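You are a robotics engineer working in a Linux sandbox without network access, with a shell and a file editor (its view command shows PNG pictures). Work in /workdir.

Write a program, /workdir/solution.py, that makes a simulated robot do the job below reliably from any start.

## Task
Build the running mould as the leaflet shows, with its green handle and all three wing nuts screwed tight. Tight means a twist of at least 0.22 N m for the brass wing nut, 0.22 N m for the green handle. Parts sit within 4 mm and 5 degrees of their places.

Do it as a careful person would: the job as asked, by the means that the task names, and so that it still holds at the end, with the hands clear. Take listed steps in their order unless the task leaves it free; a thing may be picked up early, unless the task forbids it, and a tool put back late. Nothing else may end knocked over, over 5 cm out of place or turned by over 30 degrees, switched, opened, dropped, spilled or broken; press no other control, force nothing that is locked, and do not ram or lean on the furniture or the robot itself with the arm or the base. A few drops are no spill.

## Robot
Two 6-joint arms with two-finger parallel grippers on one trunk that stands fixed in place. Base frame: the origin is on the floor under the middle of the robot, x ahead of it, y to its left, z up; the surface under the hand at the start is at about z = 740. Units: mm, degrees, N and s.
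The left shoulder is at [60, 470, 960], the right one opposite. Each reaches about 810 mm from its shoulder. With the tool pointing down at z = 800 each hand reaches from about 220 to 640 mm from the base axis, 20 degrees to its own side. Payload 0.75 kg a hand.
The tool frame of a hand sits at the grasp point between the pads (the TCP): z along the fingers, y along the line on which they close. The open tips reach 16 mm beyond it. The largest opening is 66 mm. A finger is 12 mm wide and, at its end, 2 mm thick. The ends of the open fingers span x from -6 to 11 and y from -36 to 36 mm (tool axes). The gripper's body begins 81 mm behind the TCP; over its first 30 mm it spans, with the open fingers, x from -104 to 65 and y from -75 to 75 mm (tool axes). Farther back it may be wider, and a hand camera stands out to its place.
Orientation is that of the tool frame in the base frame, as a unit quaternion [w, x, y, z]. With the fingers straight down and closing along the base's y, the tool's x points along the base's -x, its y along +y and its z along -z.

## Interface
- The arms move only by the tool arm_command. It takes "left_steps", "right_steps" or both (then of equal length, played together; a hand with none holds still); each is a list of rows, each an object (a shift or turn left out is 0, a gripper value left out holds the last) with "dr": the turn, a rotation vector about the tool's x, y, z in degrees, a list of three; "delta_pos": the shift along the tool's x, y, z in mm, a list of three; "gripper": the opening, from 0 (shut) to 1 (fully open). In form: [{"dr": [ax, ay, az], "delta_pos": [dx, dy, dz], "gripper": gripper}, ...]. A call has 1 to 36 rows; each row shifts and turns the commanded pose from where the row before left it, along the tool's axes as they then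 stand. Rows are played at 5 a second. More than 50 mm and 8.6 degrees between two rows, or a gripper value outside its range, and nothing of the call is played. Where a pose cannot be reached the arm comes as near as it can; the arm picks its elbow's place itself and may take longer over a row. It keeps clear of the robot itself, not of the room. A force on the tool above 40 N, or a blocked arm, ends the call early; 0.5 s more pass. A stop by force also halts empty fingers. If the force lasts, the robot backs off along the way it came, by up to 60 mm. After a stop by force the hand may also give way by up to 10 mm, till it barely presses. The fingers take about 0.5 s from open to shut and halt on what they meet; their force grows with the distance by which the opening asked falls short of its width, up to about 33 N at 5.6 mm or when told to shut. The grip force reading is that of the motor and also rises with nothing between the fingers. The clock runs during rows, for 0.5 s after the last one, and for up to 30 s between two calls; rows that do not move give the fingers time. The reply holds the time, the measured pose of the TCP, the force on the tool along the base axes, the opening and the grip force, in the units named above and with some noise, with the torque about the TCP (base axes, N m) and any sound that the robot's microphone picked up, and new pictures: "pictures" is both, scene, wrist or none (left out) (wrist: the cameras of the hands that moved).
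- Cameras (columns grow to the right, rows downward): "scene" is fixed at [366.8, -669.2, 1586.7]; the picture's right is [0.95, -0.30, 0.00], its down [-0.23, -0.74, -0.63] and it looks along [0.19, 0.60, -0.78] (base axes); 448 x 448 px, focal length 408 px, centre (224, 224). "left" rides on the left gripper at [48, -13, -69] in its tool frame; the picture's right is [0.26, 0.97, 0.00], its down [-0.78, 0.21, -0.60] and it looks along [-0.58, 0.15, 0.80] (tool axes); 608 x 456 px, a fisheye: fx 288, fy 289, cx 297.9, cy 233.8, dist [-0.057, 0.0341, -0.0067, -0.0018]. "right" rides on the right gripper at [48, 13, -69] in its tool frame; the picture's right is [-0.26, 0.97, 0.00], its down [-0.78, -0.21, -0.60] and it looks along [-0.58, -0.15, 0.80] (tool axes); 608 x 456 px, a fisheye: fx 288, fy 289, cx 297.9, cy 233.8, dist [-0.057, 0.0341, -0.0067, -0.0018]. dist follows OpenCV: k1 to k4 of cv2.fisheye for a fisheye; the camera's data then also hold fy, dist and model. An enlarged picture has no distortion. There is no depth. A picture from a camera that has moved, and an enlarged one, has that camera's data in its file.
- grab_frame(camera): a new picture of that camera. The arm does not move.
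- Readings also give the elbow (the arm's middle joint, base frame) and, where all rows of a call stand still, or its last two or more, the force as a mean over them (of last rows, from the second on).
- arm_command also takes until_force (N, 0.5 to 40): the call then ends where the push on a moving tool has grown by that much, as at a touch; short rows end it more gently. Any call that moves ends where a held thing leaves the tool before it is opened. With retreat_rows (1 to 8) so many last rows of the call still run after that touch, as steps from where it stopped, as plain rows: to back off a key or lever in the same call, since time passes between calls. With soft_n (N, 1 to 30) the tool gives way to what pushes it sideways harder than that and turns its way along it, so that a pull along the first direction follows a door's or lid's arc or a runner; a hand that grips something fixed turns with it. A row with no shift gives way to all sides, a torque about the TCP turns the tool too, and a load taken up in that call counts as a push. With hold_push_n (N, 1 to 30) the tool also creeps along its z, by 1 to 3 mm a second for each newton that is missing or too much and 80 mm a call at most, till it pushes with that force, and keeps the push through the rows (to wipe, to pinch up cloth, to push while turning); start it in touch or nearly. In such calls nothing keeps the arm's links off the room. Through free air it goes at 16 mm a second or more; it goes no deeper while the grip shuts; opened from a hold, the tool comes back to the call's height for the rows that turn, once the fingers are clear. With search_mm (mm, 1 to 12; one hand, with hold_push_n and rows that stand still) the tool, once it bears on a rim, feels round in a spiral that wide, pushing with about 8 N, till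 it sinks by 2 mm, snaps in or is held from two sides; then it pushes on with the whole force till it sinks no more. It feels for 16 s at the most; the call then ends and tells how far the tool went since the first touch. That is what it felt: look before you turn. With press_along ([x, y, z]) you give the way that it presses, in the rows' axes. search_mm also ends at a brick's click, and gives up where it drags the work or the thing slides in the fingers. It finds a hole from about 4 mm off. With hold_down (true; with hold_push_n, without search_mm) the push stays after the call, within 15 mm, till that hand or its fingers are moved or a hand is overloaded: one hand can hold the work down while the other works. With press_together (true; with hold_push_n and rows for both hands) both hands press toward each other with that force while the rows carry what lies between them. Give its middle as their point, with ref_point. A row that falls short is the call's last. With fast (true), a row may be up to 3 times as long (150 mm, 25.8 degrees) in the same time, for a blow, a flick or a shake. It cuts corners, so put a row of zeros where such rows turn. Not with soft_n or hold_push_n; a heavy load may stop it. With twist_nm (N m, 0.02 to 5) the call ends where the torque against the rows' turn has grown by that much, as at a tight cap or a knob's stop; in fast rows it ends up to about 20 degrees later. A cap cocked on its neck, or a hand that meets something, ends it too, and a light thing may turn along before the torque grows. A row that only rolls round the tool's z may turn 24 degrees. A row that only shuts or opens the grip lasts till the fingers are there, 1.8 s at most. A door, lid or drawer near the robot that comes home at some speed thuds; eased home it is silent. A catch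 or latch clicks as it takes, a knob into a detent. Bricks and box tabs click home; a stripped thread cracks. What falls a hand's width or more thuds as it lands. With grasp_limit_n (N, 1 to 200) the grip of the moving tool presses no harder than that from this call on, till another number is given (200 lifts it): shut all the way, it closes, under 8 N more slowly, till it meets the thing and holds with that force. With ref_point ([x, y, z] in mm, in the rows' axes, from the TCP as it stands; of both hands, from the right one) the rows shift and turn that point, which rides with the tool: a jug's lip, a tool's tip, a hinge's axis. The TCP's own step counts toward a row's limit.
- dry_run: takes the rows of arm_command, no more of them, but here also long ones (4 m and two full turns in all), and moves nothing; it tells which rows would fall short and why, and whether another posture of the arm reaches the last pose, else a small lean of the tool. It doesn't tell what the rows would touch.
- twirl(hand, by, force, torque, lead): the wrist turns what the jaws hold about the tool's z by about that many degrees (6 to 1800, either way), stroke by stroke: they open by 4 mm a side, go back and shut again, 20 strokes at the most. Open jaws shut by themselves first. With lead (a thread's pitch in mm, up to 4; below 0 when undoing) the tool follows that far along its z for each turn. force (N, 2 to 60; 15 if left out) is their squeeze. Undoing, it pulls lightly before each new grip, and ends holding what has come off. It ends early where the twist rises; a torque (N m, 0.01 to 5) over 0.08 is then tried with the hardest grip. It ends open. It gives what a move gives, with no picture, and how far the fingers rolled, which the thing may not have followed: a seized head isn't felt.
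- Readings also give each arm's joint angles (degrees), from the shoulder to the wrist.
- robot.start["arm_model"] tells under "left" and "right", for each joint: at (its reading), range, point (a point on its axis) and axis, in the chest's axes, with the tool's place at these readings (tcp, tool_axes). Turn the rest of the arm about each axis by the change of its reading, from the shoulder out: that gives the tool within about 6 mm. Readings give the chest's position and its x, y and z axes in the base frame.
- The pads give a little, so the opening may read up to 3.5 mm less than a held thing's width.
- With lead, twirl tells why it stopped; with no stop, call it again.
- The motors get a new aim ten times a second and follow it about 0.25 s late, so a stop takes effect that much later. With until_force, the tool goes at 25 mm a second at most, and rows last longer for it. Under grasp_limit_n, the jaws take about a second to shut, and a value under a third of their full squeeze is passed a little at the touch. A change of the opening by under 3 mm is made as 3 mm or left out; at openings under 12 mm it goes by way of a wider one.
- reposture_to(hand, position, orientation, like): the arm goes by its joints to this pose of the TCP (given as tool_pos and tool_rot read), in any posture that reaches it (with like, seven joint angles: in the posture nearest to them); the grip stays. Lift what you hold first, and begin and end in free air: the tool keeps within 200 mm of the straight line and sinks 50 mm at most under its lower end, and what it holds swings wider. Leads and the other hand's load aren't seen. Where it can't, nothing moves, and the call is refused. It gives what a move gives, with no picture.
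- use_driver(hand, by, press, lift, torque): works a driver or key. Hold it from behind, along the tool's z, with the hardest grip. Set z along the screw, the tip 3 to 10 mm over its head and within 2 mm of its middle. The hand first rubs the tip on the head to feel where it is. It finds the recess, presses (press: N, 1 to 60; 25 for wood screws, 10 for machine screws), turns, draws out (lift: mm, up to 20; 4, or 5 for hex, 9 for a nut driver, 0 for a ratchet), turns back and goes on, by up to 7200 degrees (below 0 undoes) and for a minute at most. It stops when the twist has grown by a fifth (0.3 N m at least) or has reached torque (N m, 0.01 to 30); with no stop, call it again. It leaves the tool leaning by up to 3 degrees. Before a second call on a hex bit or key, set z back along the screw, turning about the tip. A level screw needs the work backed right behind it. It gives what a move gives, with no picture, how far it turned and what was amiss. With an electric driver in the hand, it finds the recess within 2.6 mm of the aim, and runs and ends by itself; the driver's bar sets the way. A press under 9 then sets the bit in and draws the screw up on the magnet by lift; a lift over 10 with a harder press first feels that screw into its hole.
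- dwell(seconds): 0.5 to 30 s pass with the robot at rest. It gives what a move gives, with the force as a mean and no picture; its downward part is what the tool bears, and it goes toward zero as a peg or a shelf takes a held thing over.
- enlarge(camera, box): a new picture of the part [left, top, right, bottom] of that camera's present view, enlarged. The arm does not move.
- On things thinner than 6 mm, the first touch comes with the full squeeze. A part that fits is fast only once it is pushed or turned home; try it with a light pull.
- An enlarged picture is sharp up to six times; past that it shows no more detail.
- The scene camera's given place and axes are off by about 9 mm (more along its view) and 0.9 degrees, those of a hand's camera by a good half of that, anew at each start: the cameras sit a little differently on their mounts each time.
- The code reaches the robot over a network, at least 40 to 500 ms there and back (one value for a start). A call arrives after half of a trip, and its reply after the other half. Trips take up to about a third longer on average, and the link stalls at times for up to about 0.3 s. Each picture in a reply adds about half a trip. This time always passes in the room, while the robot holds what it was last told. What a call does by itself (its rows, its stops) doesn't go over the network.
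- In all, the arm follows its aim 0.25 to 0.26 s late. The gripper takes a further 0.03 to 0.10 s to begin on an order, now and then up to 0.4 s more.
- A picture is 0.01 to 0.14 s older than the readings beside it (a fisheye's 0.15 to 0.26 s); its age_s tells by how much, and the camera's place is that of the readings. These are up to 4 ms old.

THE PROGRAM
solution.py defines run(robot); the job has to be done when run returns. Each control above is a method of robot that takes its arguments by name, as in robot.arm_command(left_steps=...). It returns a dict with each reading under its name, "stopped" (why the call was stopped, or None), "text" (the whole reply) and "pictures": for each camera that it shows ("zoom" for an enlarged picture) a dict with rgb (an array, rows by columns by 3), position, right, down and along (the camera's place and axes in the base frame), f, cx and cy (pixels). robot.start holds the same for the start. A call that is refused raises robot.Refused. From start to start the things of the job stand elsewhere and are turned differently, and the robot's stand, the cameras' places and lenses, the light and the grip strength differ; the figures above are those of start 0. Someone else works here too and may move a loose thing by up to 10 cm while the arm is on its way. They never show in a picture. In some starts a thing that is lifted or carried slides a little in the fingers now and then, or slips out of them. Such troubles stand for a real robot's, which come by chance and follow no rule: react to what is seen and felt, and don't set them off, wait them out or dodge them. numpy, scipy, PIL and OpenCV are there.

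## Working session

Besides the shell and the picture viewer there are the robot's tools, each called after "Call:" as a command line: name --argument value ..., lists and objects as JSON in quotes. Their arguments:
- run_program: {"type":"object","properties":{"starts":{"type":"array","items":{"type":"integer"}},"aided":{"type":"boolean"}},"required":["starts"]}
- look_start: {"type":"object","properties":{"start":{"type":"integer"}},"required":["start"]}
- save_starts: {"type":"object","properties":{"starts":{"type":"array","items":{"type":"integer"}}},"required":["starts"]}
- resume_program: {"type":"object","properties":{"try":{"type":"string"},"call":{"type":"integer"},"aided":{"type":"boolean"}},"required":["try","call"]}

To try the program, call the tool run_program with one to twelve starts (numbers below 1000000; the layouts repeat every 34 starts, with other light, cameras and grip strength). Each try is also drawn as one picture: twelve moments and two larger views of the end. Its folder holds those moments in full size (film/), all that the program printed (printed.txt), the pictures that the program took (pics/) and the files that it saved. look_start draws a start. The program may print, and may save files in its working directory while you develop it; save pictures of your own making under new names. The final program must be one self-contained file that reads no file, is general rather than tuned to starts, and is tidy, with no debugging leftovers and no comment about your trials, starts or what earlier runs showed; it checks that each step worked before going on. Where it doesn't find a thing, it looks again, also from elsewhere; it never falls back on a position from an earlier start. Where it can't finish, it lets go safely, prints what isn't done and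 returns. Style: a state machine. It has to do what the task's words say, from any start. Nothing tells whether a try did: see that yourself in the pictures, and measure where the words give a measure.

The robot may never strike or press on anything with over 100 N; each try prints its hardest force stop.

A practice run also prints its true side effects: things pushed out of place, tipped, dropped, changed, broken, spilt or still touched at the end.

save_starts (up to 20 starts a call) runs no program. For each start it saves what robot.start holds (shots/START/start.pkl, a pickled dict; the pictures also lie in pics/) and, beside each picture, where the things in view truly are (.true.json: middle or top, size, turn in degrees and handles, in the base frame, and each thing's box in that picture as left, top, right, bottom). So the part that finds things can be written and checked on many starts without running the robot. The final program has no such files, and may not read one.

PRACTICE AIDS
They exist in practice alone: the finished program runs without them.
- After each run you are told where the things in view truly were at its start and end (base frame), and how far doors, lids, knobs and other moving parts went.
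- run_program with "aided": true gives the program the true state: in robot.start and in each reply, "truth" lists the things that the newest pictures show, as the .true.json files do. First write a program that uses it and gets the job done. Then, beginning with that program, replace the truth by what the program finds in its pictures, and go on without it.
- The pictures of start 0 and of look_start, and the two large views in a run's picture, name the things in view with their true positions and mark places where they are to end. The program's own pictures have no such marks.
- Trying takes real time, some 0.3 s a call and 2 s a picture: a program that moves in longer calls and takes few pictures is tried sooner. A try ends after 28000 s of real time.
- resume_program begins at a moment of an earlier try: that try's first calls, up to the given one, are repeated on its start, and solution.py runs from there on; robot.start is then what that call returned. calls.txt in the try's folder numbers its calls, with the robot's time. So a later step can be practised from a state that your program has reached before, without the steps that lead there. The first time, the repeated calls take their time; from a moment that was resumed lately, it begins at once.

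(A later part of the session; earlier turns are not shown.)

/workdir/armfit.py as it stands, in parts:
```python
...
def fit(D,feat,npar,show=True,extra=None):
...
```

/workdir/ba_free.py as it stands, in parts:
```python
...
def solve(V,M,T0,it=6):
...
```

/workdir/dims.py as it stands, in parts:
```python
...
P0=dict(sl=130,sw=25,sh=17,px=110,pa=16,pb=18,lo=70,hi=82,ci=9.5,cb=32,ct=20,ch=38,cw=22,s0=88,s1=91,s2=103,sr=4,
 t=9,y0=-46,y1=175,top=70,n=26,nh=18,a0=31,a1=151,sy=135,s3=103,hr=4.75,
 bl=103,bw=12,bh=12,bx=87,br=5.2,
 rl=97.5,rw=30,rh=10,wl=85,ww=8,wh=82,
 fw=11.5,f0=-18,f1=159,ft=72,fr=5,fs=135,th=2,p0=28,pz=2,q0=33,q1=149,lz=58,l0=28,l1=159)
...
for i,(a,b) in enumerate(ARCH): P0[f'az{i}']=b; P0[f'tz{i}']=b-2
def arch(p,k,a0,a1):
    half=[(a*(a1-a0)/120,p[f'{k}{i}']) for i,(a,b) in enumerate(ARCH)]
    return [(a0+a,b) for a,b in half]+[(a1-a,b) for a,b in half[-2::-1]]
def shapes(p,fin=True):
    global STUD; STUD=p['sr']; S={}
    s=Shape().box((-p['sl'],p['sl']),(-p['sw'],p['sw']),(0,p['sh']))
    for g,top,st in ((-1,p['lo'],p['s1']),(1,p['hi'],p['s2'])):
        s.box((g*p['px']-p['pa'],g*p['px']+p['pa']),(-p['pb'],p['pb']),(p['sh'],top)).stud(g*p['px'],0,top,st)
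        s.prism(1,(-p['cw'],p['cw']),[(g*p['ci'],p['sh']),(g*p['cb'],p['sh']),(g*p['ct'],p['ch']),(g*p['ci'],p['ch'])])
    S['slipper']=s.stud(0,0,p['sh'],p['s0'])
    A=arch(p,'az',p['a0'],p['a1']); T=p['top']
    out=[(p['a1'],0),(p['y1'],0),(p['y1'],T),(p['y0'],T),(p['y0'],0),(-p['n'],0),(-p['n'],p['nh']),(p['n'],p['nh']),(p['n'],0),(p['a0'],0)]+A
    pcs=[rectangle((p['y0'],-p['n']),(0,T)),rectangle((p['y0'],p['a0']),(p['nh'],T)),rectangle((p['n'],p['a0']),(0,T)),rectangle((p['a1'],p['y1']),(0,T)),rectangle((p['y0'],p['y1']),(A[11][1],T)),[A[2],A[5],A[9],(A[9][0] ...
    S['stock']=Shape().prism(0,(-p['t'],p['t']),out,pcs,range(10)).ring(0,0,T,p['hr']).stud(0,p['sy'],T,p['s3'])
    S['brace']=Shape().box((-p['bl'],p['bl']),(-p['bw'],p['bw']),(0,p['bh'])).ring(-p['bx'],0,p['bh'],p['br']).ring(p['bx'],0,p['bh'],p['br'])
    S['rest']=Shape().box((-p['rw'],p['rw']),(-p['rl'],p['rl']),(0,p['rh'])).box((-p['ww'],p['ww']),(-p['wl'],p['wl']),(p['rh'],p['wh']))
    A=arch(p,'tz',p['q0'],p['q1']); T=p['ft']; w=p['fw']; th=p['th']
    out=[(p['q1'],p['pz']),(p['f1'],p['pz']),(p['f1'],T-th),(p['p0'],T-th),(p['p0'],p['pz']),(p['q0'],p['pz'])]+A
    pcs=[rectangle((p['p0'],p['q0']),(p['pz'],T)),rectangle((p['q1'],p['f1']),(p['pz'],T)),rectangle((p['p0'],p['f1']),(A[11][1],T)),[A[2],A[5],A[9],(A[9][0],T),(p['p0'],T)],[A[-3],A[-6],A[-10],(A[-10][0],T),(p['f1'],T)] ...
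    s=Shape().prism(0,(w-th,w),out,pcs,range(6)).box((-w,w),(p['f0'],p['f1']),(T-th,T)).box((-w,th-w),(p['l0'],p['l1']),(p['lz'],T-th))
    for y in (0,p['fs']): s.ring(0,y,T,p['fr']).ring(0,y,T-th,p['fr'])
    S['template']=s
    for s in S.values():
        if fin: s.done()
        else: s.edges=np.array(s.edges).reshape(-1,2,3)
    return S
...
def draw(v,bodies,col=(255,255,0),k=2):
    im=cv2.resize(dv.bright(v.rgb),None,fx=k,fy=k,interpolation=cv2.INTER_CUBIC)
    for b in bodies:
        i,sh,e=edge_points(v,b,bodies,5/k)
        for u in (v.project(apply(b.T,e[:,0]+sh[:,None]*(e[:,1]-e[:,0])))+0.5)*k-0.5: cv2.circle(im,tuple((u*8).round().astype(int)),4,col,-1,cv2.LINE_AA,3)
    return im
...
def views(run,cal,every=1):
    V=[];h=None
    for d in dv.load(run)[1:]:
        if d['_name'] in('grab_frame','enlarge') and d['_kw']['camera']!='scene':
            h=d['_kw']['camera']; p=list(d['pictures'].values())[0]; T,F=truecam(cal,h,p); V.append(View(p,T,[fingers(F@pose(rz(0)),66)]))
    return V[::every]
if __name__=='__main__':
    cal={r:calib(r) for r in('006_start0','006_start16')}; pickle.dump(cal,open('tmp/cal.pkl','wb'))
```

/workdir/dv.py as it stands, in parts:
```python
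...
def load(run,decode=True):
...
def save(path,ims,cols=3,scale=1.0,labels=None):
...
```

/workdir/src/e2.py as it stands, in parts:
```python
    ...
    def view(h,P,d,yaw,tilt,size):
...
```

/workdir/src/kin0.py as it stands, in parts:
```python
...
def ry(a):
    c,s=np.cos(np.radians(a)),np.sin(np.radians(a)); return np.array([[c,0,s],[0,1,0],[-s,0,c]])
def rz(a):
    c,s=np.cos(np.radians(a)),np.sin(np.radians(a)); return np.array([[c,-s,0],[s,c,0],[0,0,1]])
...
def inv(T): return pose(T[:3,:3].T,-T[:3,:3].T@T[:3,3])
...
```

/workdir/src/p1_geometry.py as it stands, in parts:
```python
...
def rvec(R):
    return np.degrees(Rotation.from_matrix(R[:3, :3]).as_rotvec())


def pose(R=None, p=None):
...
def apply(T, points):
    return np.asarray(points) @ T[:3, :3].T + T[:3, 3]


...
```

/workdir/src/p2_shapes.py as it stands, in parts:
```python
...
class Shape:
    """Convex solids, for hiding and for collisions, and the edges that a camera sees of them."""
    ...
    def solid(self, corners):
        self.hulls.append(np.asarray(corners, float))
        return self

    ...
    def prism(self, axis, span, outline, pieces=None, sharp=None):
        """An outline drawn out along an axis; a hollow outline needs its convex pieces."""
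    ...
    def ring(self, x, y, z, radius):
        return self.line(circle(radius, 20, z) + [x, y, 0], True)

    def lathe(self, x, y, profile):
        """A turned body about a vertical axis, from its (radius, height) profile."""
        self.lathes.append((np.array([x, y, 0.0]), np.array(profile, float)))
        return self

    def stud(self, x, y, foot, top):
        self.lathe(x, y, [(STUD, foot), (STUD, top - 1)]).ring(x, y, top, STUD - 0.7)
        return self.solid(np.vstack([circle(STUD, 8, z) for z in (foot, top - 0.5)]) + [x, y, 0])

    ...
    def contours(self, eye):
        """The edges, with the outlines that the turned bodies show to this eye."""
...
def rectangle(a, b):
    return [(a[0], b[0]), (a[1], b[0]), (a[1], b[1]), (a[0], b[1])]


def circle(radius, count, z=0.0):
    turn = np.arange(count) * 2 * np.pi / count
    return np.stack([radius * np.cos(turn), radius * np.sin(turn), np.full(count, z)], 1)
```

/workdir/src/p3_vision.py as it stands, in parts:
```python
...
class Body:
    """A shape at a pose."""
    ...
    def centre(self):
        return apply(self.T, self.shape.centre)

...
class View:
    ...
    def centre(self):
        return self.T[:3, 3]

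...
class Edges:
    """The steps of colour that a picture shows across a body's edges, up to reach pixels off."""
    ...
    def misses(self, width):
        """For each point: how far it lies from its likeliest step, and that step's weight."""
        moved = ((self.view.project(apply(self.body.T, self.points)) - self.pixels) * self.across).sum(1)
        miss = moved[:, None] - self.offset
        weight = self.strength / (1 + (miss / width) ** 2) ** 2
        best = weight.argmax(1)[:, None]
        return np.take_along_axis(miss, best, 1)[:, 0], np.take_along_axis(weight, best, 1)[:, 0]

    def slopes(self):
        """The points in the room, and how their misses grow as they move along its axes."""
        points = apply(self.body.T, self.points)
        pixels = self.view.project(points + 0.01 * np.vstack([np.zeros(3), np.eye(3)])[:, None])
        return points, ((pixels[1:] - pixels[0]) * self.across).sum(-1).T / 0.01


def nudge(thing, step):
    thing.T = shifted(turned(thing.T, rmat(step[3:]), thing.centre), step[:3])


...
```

View /workdir/tmp/a.png

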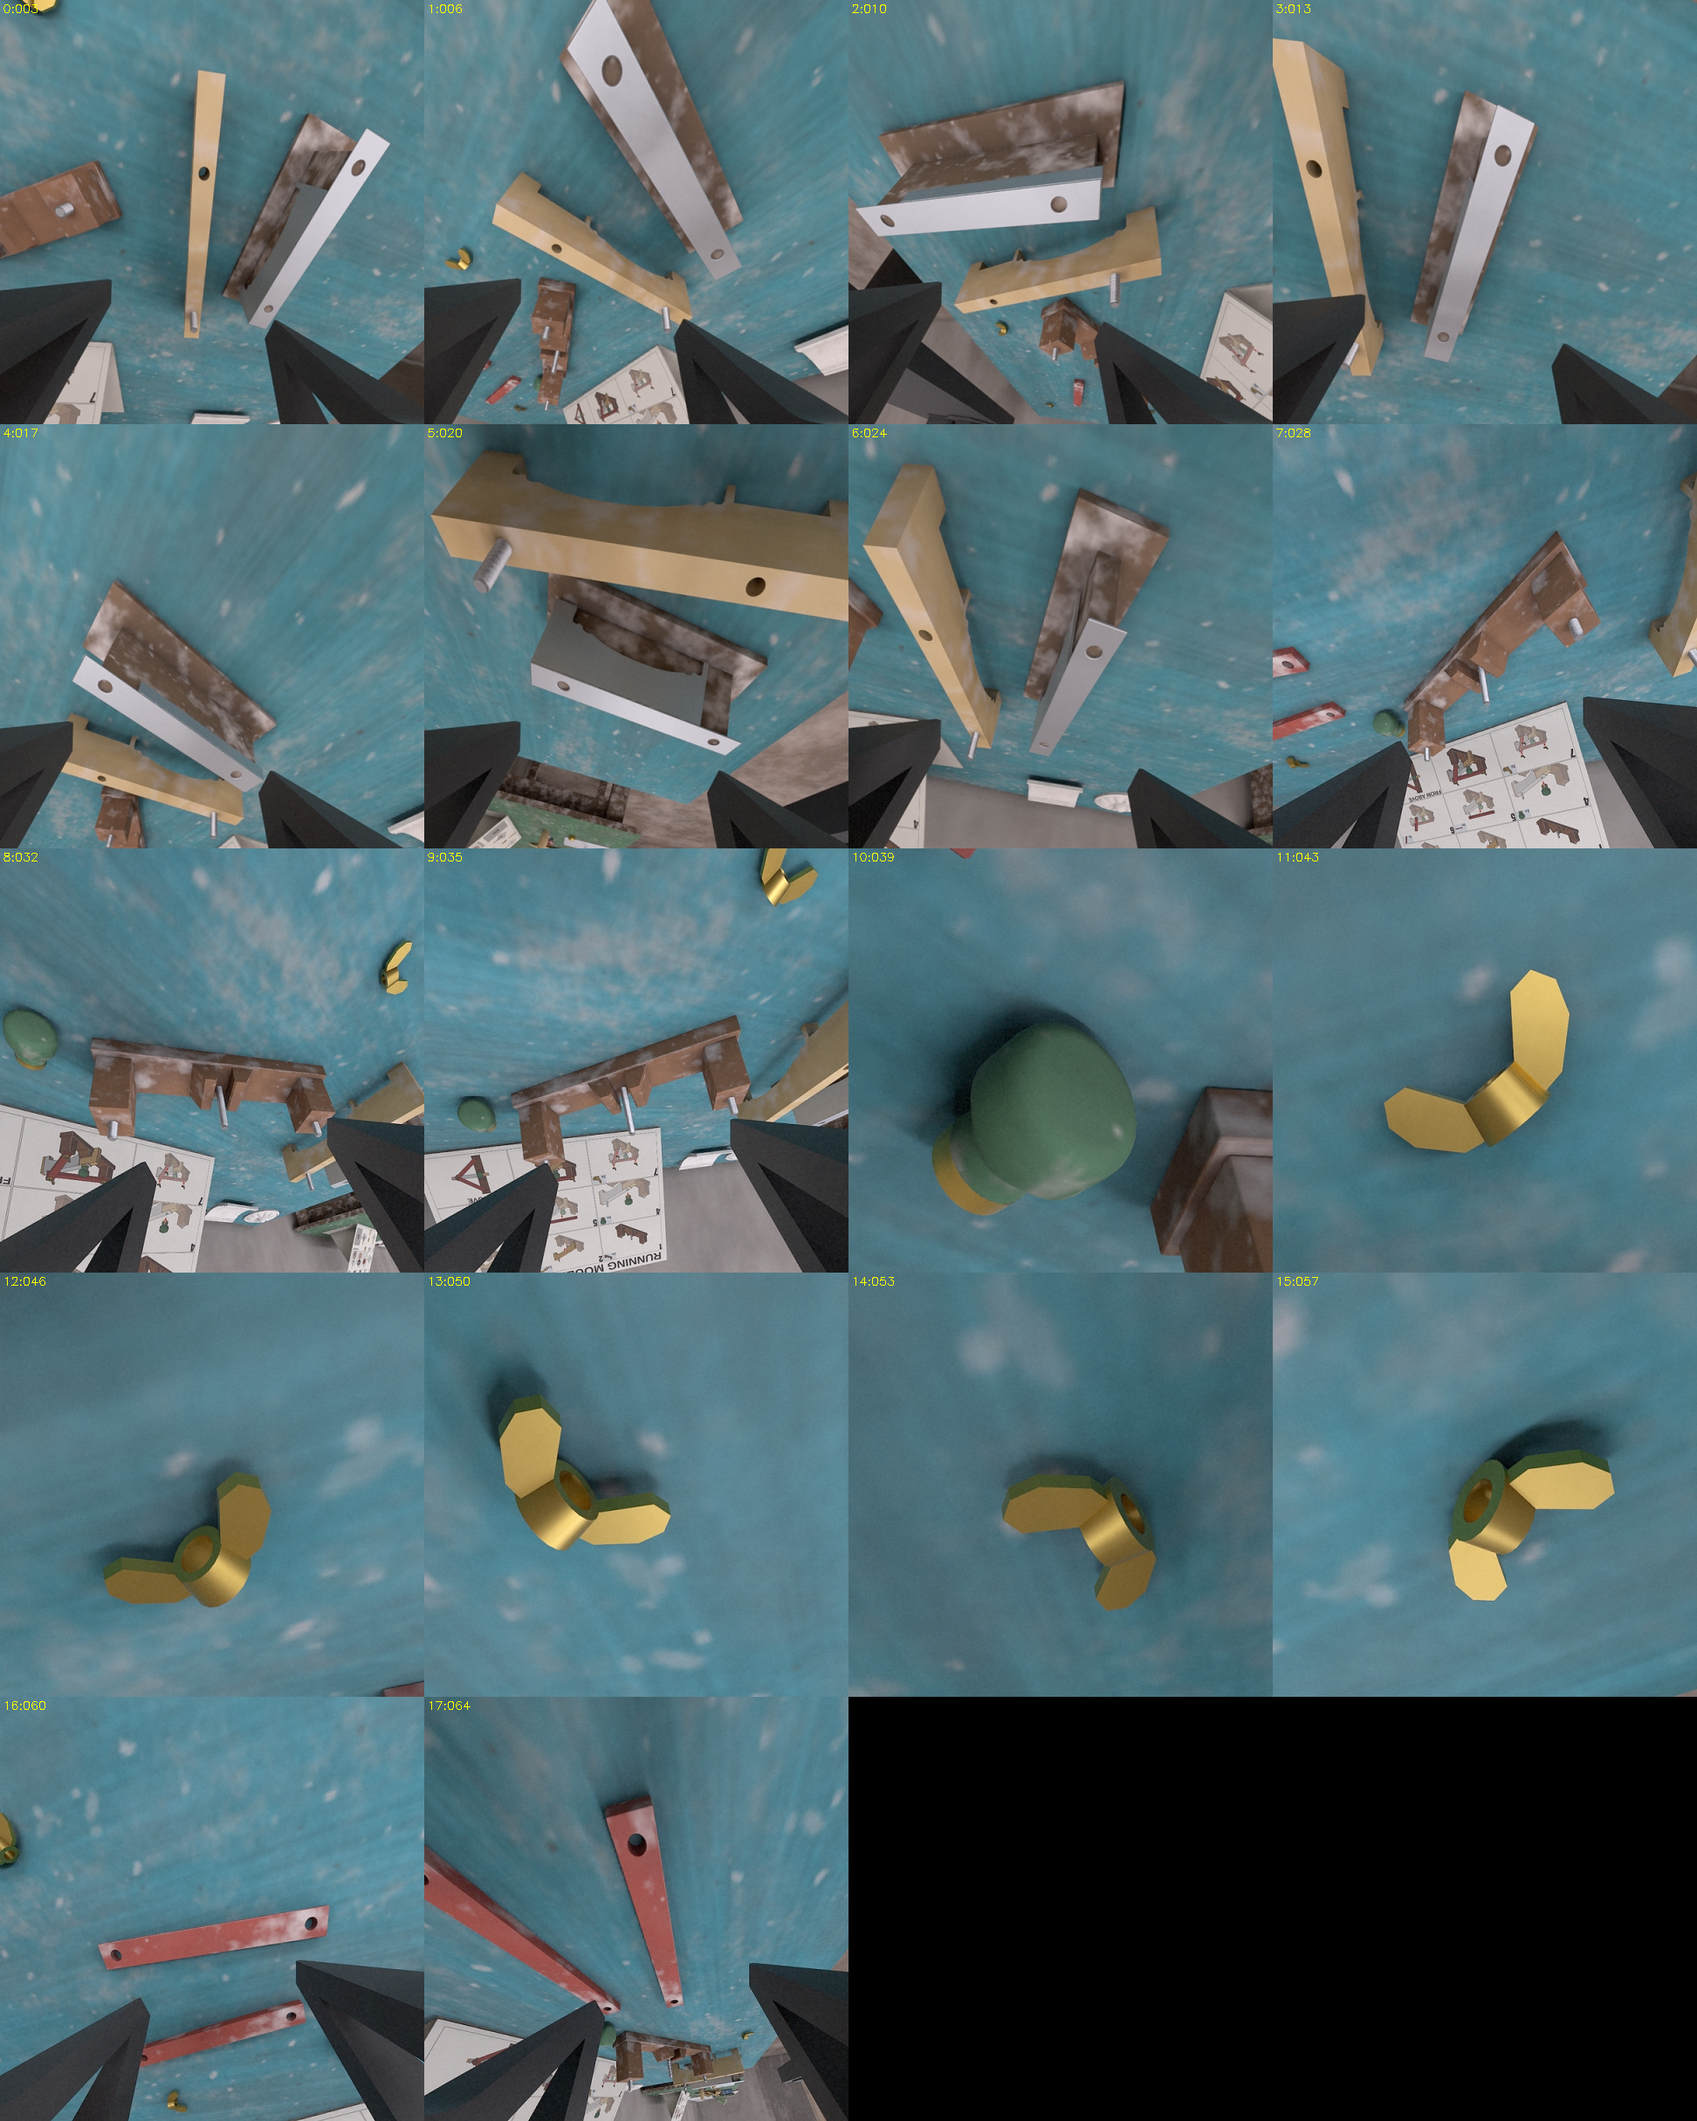

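```bash
cd /workdir; export OMP_NUM_THREADS=1 OPENBLAS_NUM_THREADS=1; python - <<'E'
import re
s=open('dims.py').read()
s=s.replace("t=9,y0=-46,y1=175,top=70,n=26,nh=18,a0=31,a1=151,sy=135,s3=103,hr=4.75,","t=9,y0=-55,y1=166,top=70,n0=-35,n=17,nh=18,a0=22,a1=142,sy=135,s3=103,hr=4.75,cy=0,py=0,pyc=0,cyc=0,")
s=s.replace("(-p['n'],0),(-p['n'],p['nh'])","(p['n0'],0),(p['n0'],p['nh'])").replace("rectangle((p['y0'],-p['n']),(0,T))","rectangle((p['y0'],p['n0']),(0,T))")
s=s.replace("(-p['pb'],p['pb']),(p['sh'],top)).stud(g*p['px'],0,top,st)","(p['pyc']-p['pb'],p['pyc']+p['pb']),(p['sh'],top)).stud(g*p['px'],p['py'],top,st)")
s=s.replace("s.prism(1,(-p['cw'],p['cw'])","s.prism(1,(p['cyc']-p['cw'],p['cyc']+p['cw'])").replace("s.stud(0,0,p['sh'],p['s0'])","s.stud(0,p['cy'],p['sh'],p['s0'])")
s=s.replace("    for s in S.values():\n        if fin","""    s=Shape().lathe(0,0,[(p['nr'],0),(p['nr'],p['nz'])]).solid(np.vstack([circle(p['nr'],12,z) for z in (0,p['nz'])]))
    for z in (0,p['nz']): s.ring(0,0,z,p['nr']).ring(0,0,z,p['nb'])
    for g in (-1,1): s.prism(1,(-p['nt'],p['nt']),[(g*p[f'wx{i}'],p[f'wz{i}']) for i in range(len(WING))])
    S['nut']=s
    prof=[(p[f'kr{i}'],z) for i,(r,z) in enumerate(KNOB)]
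    s=Shape().lathe(0,0,prof).ring(0,0,0,p['kr0']).ring(0,0,p['kf'],p['kr0'])
    for a in (prof[:3],prof[2:]): s.solid(np.vstack([circle(r-0.3,12,z) for r,z in a]))
    S['handle']=s
    for s in S.values():
        if fin""")
s=s.replace("def arch(","""WING=[(6,1),(14,3),(19.5,9.5),(20.5,15),(17.5,19),(12,17),(6.5,9)]
KNOB=[(10,0),(10,5),(9,10),(10.5,14),(14.5,19),(17.3,24),(18,29),(17,34),(14,39),(9,42.5),(1,44)]
P0.update(nr=7.5,nz=9,nb=4,nt=1.8,kf=5)
for i,(a,b) in enumerate(WING): P0[f'wx{i}']=a; P0[f'wz{i}']=b
for i,(a,b) in enumerate(KNOB): P0[f'kr{i}']=a
def arch(""")
open('dims.py','w').write(s)
E
cat > dimfit.py <<'E'
exec(open('/workdir/dims.py').read().replace("__name__=='__main__'","0"))
cal=pickle.load(open('tmp/cal.pkl','rb'))
def dimfit(V,B,loose,p,keys,reaches,slack=3.0):
    p00=dict(p)
    things=list(loose); start=[(t.centre.copy(),t.T[:3,:3].copy()) for t in things]
    slot={t:slice(6*i,6*i+6) for i,t in enumerate(things)}; n=6*len(things)
    prior=np.r_[np.concatenate([np.asarray(loose[t],float)**-2 for t in things]),np.full(len(keys),slack**-2.)]
    for reach in reaches:
        S=shapes(p)
        for b in B: b.shape=S[b.name]
        S2=[shapes({**p,k:p[k]+0.01},False) for k in keys]
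        found=[e for e in (Edges(v,b,B,reach,4) for v in V for b in B if b in loose) if len(e.points)]
        for e in found:
            eye=apply(inv(e.body.T),e.view.centre)
            def pts(s):
                c=s.contours(eye)[e.index]; return c[:,0]+e.share[:,None]*(c[:,1]-c[:,0])
            e.D=np.nan_to_num(np.array([(pts(s[e.body.name])-e.points)/0.01 for s in S2]).reshape(len(keys),len(e.points),3))
        for width in (0.7*reach,0.45*reach,0.35*reach):
            drift=np.r_[np.concatenate([np.r_[t.centre-c,rvec(t.T[:3,:3]@R.T)] for t,(c,R) in zip(things,start)]),[p[k]-p00[k] for k in keys]]
            H,g=np.diag(prior),prior*drift
            for e in found:
                miss,w=e.misses(width); P,sl=e.slopes(); J=np.zeros((len(miss),len(prior)))
                for t,sg in ((e.body,1),(e.view,-1)):
                    if t in slot: J[:,slot[t]]=sg*np.hstack([sl,np.radians(np.cross(P-t.centre,sl))])
                J[:,n:]=((e.D@e.body.T[:3,:3].T)*sl).sum(-1).T
                w=w/(0.7+0.3*reach)**2; H=H+J.T@(J*w[:,None]); g=g+J.T@(w*miss)
            st=-np.linalg.solve(H,g)
            for t in things: nudge(t,st[slot[t]])
            for k,d in zip(keys,st[n:]): p[k]+=d
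            for e in found: e.points=e.points+np.tensordot(st[n:],e.D,1)
    sd=np.sqrt(np.diag(np.linalg.inv(H)))[n:]
    print(' '.join(f'{k}={p[k]:.1f}'+(f'(±{s:.1f})' if s>0.25 else '') for k,s in zip(keys,sd)))
    S=shapes(p)
    for b in B:
        b.shape=S[b.name]
        if b in loose: print(b.name,b.centre,rvec(b.T),np.concatenate([e.misses(1.5)[1] for e in found if e.body is b]).mean().round(2))
FLAT=[10,10,0.02,0.01,0.01,5]; FREE=[10,10,10,10,10,10]
def put(S,n,c,yaw): return Body(n,S[n],pose(rz(yaw),np.array([c[0],c[1],740])-rz(yaw)@(S[n].centre*[1,1,0])))
E
cat > tmp/t.py <<'E'
exec(open('/workdir/dimfit.py').read())
p=dict(P0); S=shapes(p)
V=views('004_start0',cal['006_start0']); Z_=[v for v in V if v.lens is None]
B=[put(S,'slipper',(542,8),-57),put(S,'stock',(481,213),-78),put(S,'rest',(456,308),-93),put(S,'template',(455,308),-93),put(S,'brace',(476,-281),84),put(S,'brace',(578,-306),95)]
B[3].T[2,3]+=12
VV=Z_[:10]+Z_[16:]
W=[v for v in V if v.lens is not None]
loose={b:(FREE if b.name=='template' else FLAT) for b in B}
dimfit(W,B,loose,p,[],(6,4,2))
loose.update({v:[0.4]*3+[0.1]*3 for v in VV+W})
keys=[k for k in p if k[0] not in 'wk' and k not in('nr','nz','nb','nt') or k in('wl','ww','wh')]
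dimfit(VV+W,B,loose,p,keys,(10,8,6,4,3,2))
pickle.dump((p,[(b.name,b.T) for b in B],[v.T for v in V]),open('tmp/dim1.pkl','wb'))
dv.save('tmp/a.png',[draw(Z_[i],B,k=1.4) for i in (2,5,8,9)],2)
E
time python tmp/t.py
```

```text
slipper [544.73  10.98 791.26] [  0.     0.   -56.64] 0.55
stock [482.82 215.91 791.24] [  0.    -0.   -77.38] 0.75
rest [457.48 310.45 781.  ] [  0.     0.   -93.18] 0.71
template [456.58 310.39 788.77] [ -0.53  -0.29 -93.22] 0.67
brace [ 479.64 -280.32  746.  ] [-0.   -0.   84.05] 0.54
brace [ 579.99 -303.75  746.  ] [-0.    0.   97.25] 0.43
sl=129.9 sw=24.9 sh=17.2 px=110.2 pa=15.7 pb=19.7 lo=71.5 hi=83.7 ci=9.7 cb=34.1 ct=22.3 ch=39.0 cw=22.0 s0=87.3(±0.6) s1=90.5(±0.3) s2=102.2(±0.4) sr=3.7 t=9.1 y0=-54.1 y1=167.2 top=69.7 n0=-34.0 n=17.8 nh=17.6 a0=22.9 a1=143.1 sy=132.5 s3=102.0 hr=4.4 cy=1.3(±0.3) py=0.2 pyc=0.1 cyc=0.4 bl=103.0 bw=11.9 bh=11.2 bx=89.2 br=5.1 rl=97.5 rw=30.0 rh=8.7 wl=81.0 ww=10.3 wh=80.3 fw=11.6 f0=-19.6 f1=156.9 ft=72.3(±0.8) fr=5.0 fs=132.2 th=-0.0 p0=20.0 pz=2.4(±0.8) q0=27.4(±0.4) q1=141.3 lz=56.6(±0.8) l0=24.4(±0.4) l1=157.4 az0=16.9(±1.5) tz0=15.5(±2.5) az1=20.4(±0.8) tz1=19.5(±1.1) az2=21.4(±0.5) tz2=19.7(±1.0) az3=20.1(±0.5) tz3=18.8(±1.1) az4=21.2(±0.7) tz4=20.1(±1.2) az5=24.9(±0.5) tz5=23.4(±1.0) az6=26.1(±0.4) tz6=24.5(±1.0) az7=25.6(±0.3) tz7=24.1(±0.9) az8=29.8(±0.3) tz8=28.2(±0.9) az9=32.8(±0.3) tz9=30.8(±0.8) az10=34.3 tz10=32.0(±0.8) az11=34.8(±0.3) tz11=32.5(±0.9)
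slipper [544.71  11.3  791.16] [  0.    -0.   -56.45] 0.74
stock [483.08 216.13 791.39] [  0.     0.   -77.52] 0.89
rest [457.73 310.65 781.26] [  0.     0.   -93.18] 0.52
template [457.05 310.7  788.91] [  0.07   0.06 -93.18] 0.88
brace [ 479.75 -278.43  745.99] [-0.   -0.   84.27] 0.88
brace [ 582.65 -302.41  745.99] [ 0.   -0.   94.88] 0.87
real	0m10.387s
user	0m10.053s
sys	0m0.250s
```

View /workdir/tmp/a.png

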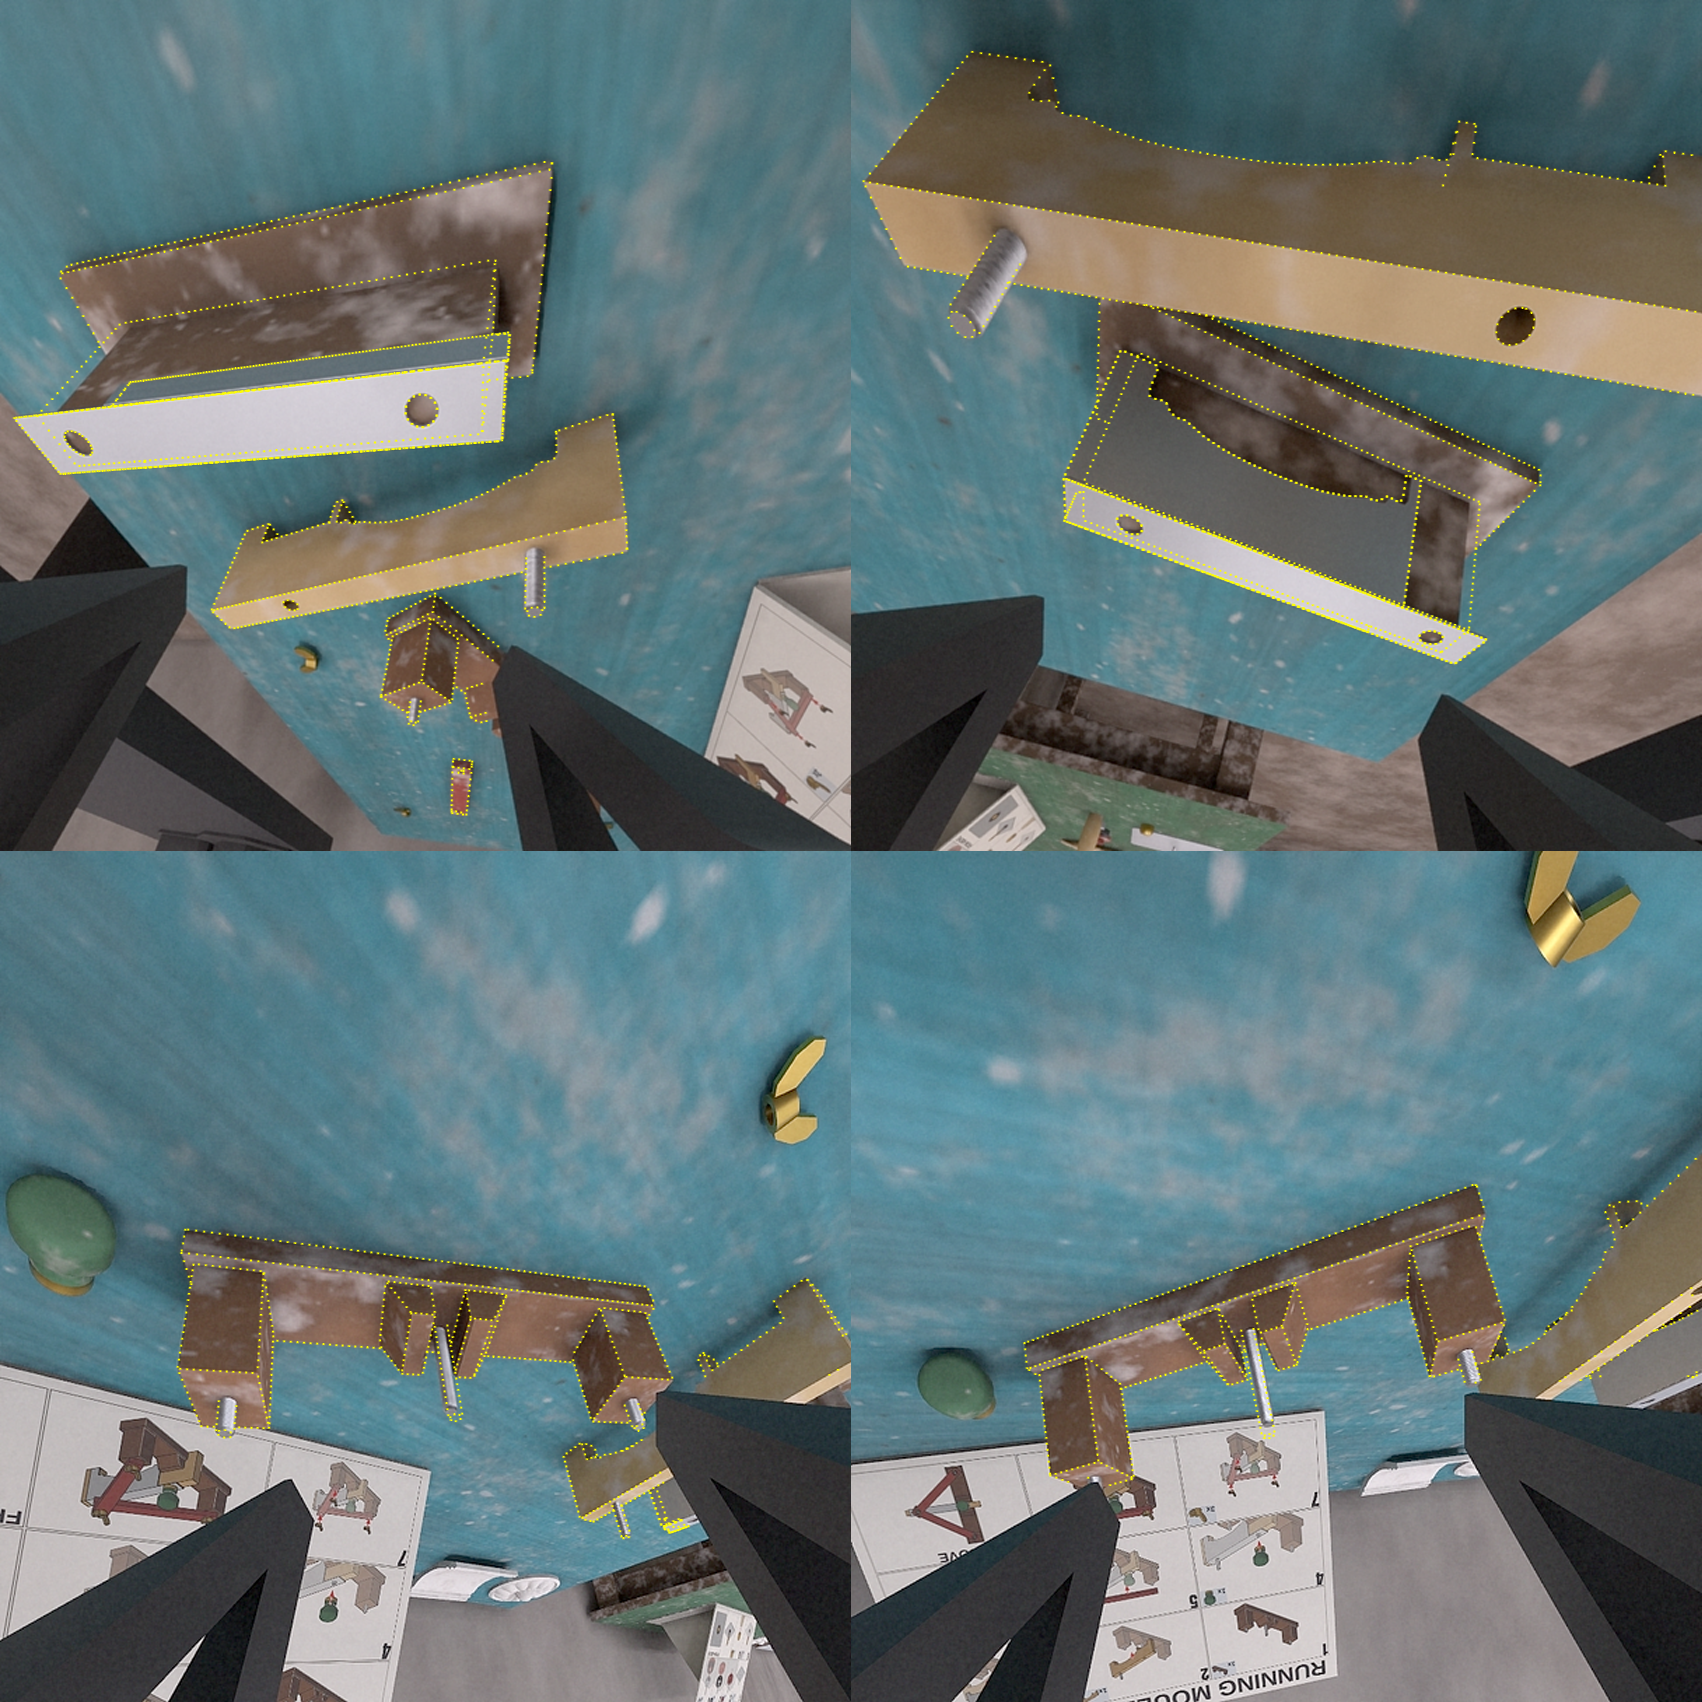

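```bash
cd /workdir; export OMP_NUM_THREADS=1 OPENBLAS_NUM_THREADS=1; cat > tmp/t.py <<'E'
exec(open('/workdir/dimfit.py').read())
p,BT,VT=pickle.load(open('tmp/dim1.pkl','rb')); p.update(th=2,cy=8,wl=75,ww=8,wh=82,rh=10,s0=90,ft=72); S=shapes(p)
V=views('004_start0',cal['006_start0'])
for v,T in zip(V,VT): v.T=T
Z_=[v for v in V if v.lens is None]
B=[Body(n,S[n],T) for n,T in BT]
VV=Z_[:10]+Z_[16:]
W=[v for v in V if v.lens is not None]
loose={b:(FREE if b.name=='template' else FLAT) for b in B}
loose.update({v:[0.4]*3+[0.1]*3 for v in VV+W})
keys=[k for k in p if k[0] not in 'wk' and k not in('nr','nz','nb','nt','th') or k in('wl','ww','wh')]
dimfit(VV+W,B,loose,p,keys,(8,6,4,3,2))
ims=[draw(Z_[i],B,k=1.2) for i in (6,9)]
# handle and nut
H=Body('handle',S['handle'],np.eye(4)); ims2=[]
def lying(n,c,az,tilt):
    R=rz(az)@ry(tilt)@rz(90); return Body(n,S[n],pose(R,np.array(c)-R@S[n].centre))
def search(n,c,tilt,vs):
    best=None
    for az in range(0,360,15):
        b=lying(n,c,az,tilt); r=fit(vs,{b:[10,10,1,3,3,20]},reaches=(40,25,15,8,4))[b][0]
        if best is None or r>best[0]: best=(r,b)
    print(n,best[0]); return best[1]
H=search('handle',(624,-150,757),77,[Z_[10],W[10]])
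Ns=[search('nut',(364,56,747.5),90,[Z_[11],Z_[9]]),search('nut',(368,-420,747.5),90,Z_[12:16])]
B2=[H]+Ns; vs=Z_[8:16]
loose={b:[10,10,1,10,10,10] for b in B2}; loose.update({v:[0.4]*3+[0.1]*3 for v in vs})
dimfit(vs,B2,loose,p,[k for k in p if k not in keys and k!='th'],(14,10,8,6,4,3,2),1.5)
pickle.dump((p,[(b.name,b.T) for b in B+B2],[v.T for v in V]),open('tmp/dim2.pkl','wb'))
dv.save('tmp/a.png',ims+[draw(Z_[i],B2,k=1.2,col=(255,0,255)) for i in (10,11,13,15)],3,0.85)
E
time python tmp/t.py
```

```text
sl=129.9 sw=24.9 sh=17.2 px=110.3 pa=15.7 pb=19.7 lo=71.6 hi=83.7 ci=9.7 cb=34.1 ct=22.3 ch=39.1 cw=22.0 s0=91.4(±0.6) s1=90.4(±0.3) s2=102.4(±0.4) sr=3.7 t=9.1 y0=-54.1 y1=167.2 top=69.8 n0=-34.0 n=17.8 nh=17.7 a0=22.9 a1=143.2 sy=132.5 s3=102.1 hr=4.4 cy=7.9 py=0.1 pyc=0.1 cyc=0.4 bl=103.0 bw=11.9 bh=11.2 bx=89.2 br=5.1 rl=97.4 rw=30.0 rh=8.9 wl=77.2 ww=8.1 wh=82.0(±3.0) fw=11.5 f0=-19.6 f1=156.8 ft=72.4(±0.8) fr=5.0 fs=132.0 p0=20.0 pz=2.9(±0.9) q0=27.1(±0.5) q1=141.4(±0.3) lz=56.6(±0.8) l0=20.3(±0.3) l1=157.3 az0=16.4(±1.6) tz0=15.1(±1.6) az1=20.4(±0.8) tz1=18.3(±1.5) az2=21.4(±0.6) tz2=19.8(±1.3) az3=20.2(±0.6) tz3=19.0(±1.3) az4=21.2(±0.7) tz4=20.0(±1.9) az5=24.9(±0.5) tz5=23.5(±1.2) az6=26.3(±0.5) tz6=24.5(±1.1) az7=25.7(±0.3) tz7=24.1(±1.0) az8=29.9(±0.3) tz8=28.3(±0.9) az9=32.9(±0.3) tz9=30.8(±0.9) az10=34.4 tz10=32.0(±0.9) az11=34.9(±0.3) tz11=32.6(±0.9)
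slipper [544.83  11.33 791.14] [  0.     0.   -56.46] 0.75
stock [483.15 216.26 791.42] [  0.     0.01 -77.53] 0.9
rest [457.77 310.7  782.1 ] [  0.     0.   -93.18] 0.84
template [457.05 310.66 789.31] [ -0.16  -0.1  -93.17] 0.79
brace [ 479.71 -278.43  745.98] [-0.   -0.   84.27] 0.88
brace [ 582.55 -302.46  745.98] [ 0.   -0.   94.87] 0.87
handle 0.1108060319667527
nut 0.7161037647975533
nut 0.276009221456627
nr=8.0 nz=9.1 nb=4.4 nt=1.7 kf=5.0(±1.5) wx0=6.1(±1.5) wz0=1.0(±0.3) wx1=12.1 wz1=2.0 wx2=19.1 wz2=9.0 wx3=20.6 wz3=15.1 wx4=18.1 wz4=19.1 wx5=13.0 wz5=18.6 wx6=6.3 wz6=9.3 kr0=9.2(±0.3) kr1=10.1 kr2=9.4 kr3=10.5(±0.3) kr4=14.5(±0.6) kr5=16.7(±0.7) kr6=17.9(±1.2) kr7=17.1(±1.0) kr8=13.5(±0.5) kr9=9.0(±1.5) kr10=1.0(±1.5)
handle [ 629.18 -147.21  757.23] [  20.04  -96.08 -126.47] 0.12
nut [364.7   56.14 747.48] [ 62.33 -78.77 -78.93] 0.73
nut [ 370.4  -420.86  747.62] [ 79.16 -51.03 -50.85] 0.65
real	0m10.506s
user	0m10.195s
sys	0m0.254s
```

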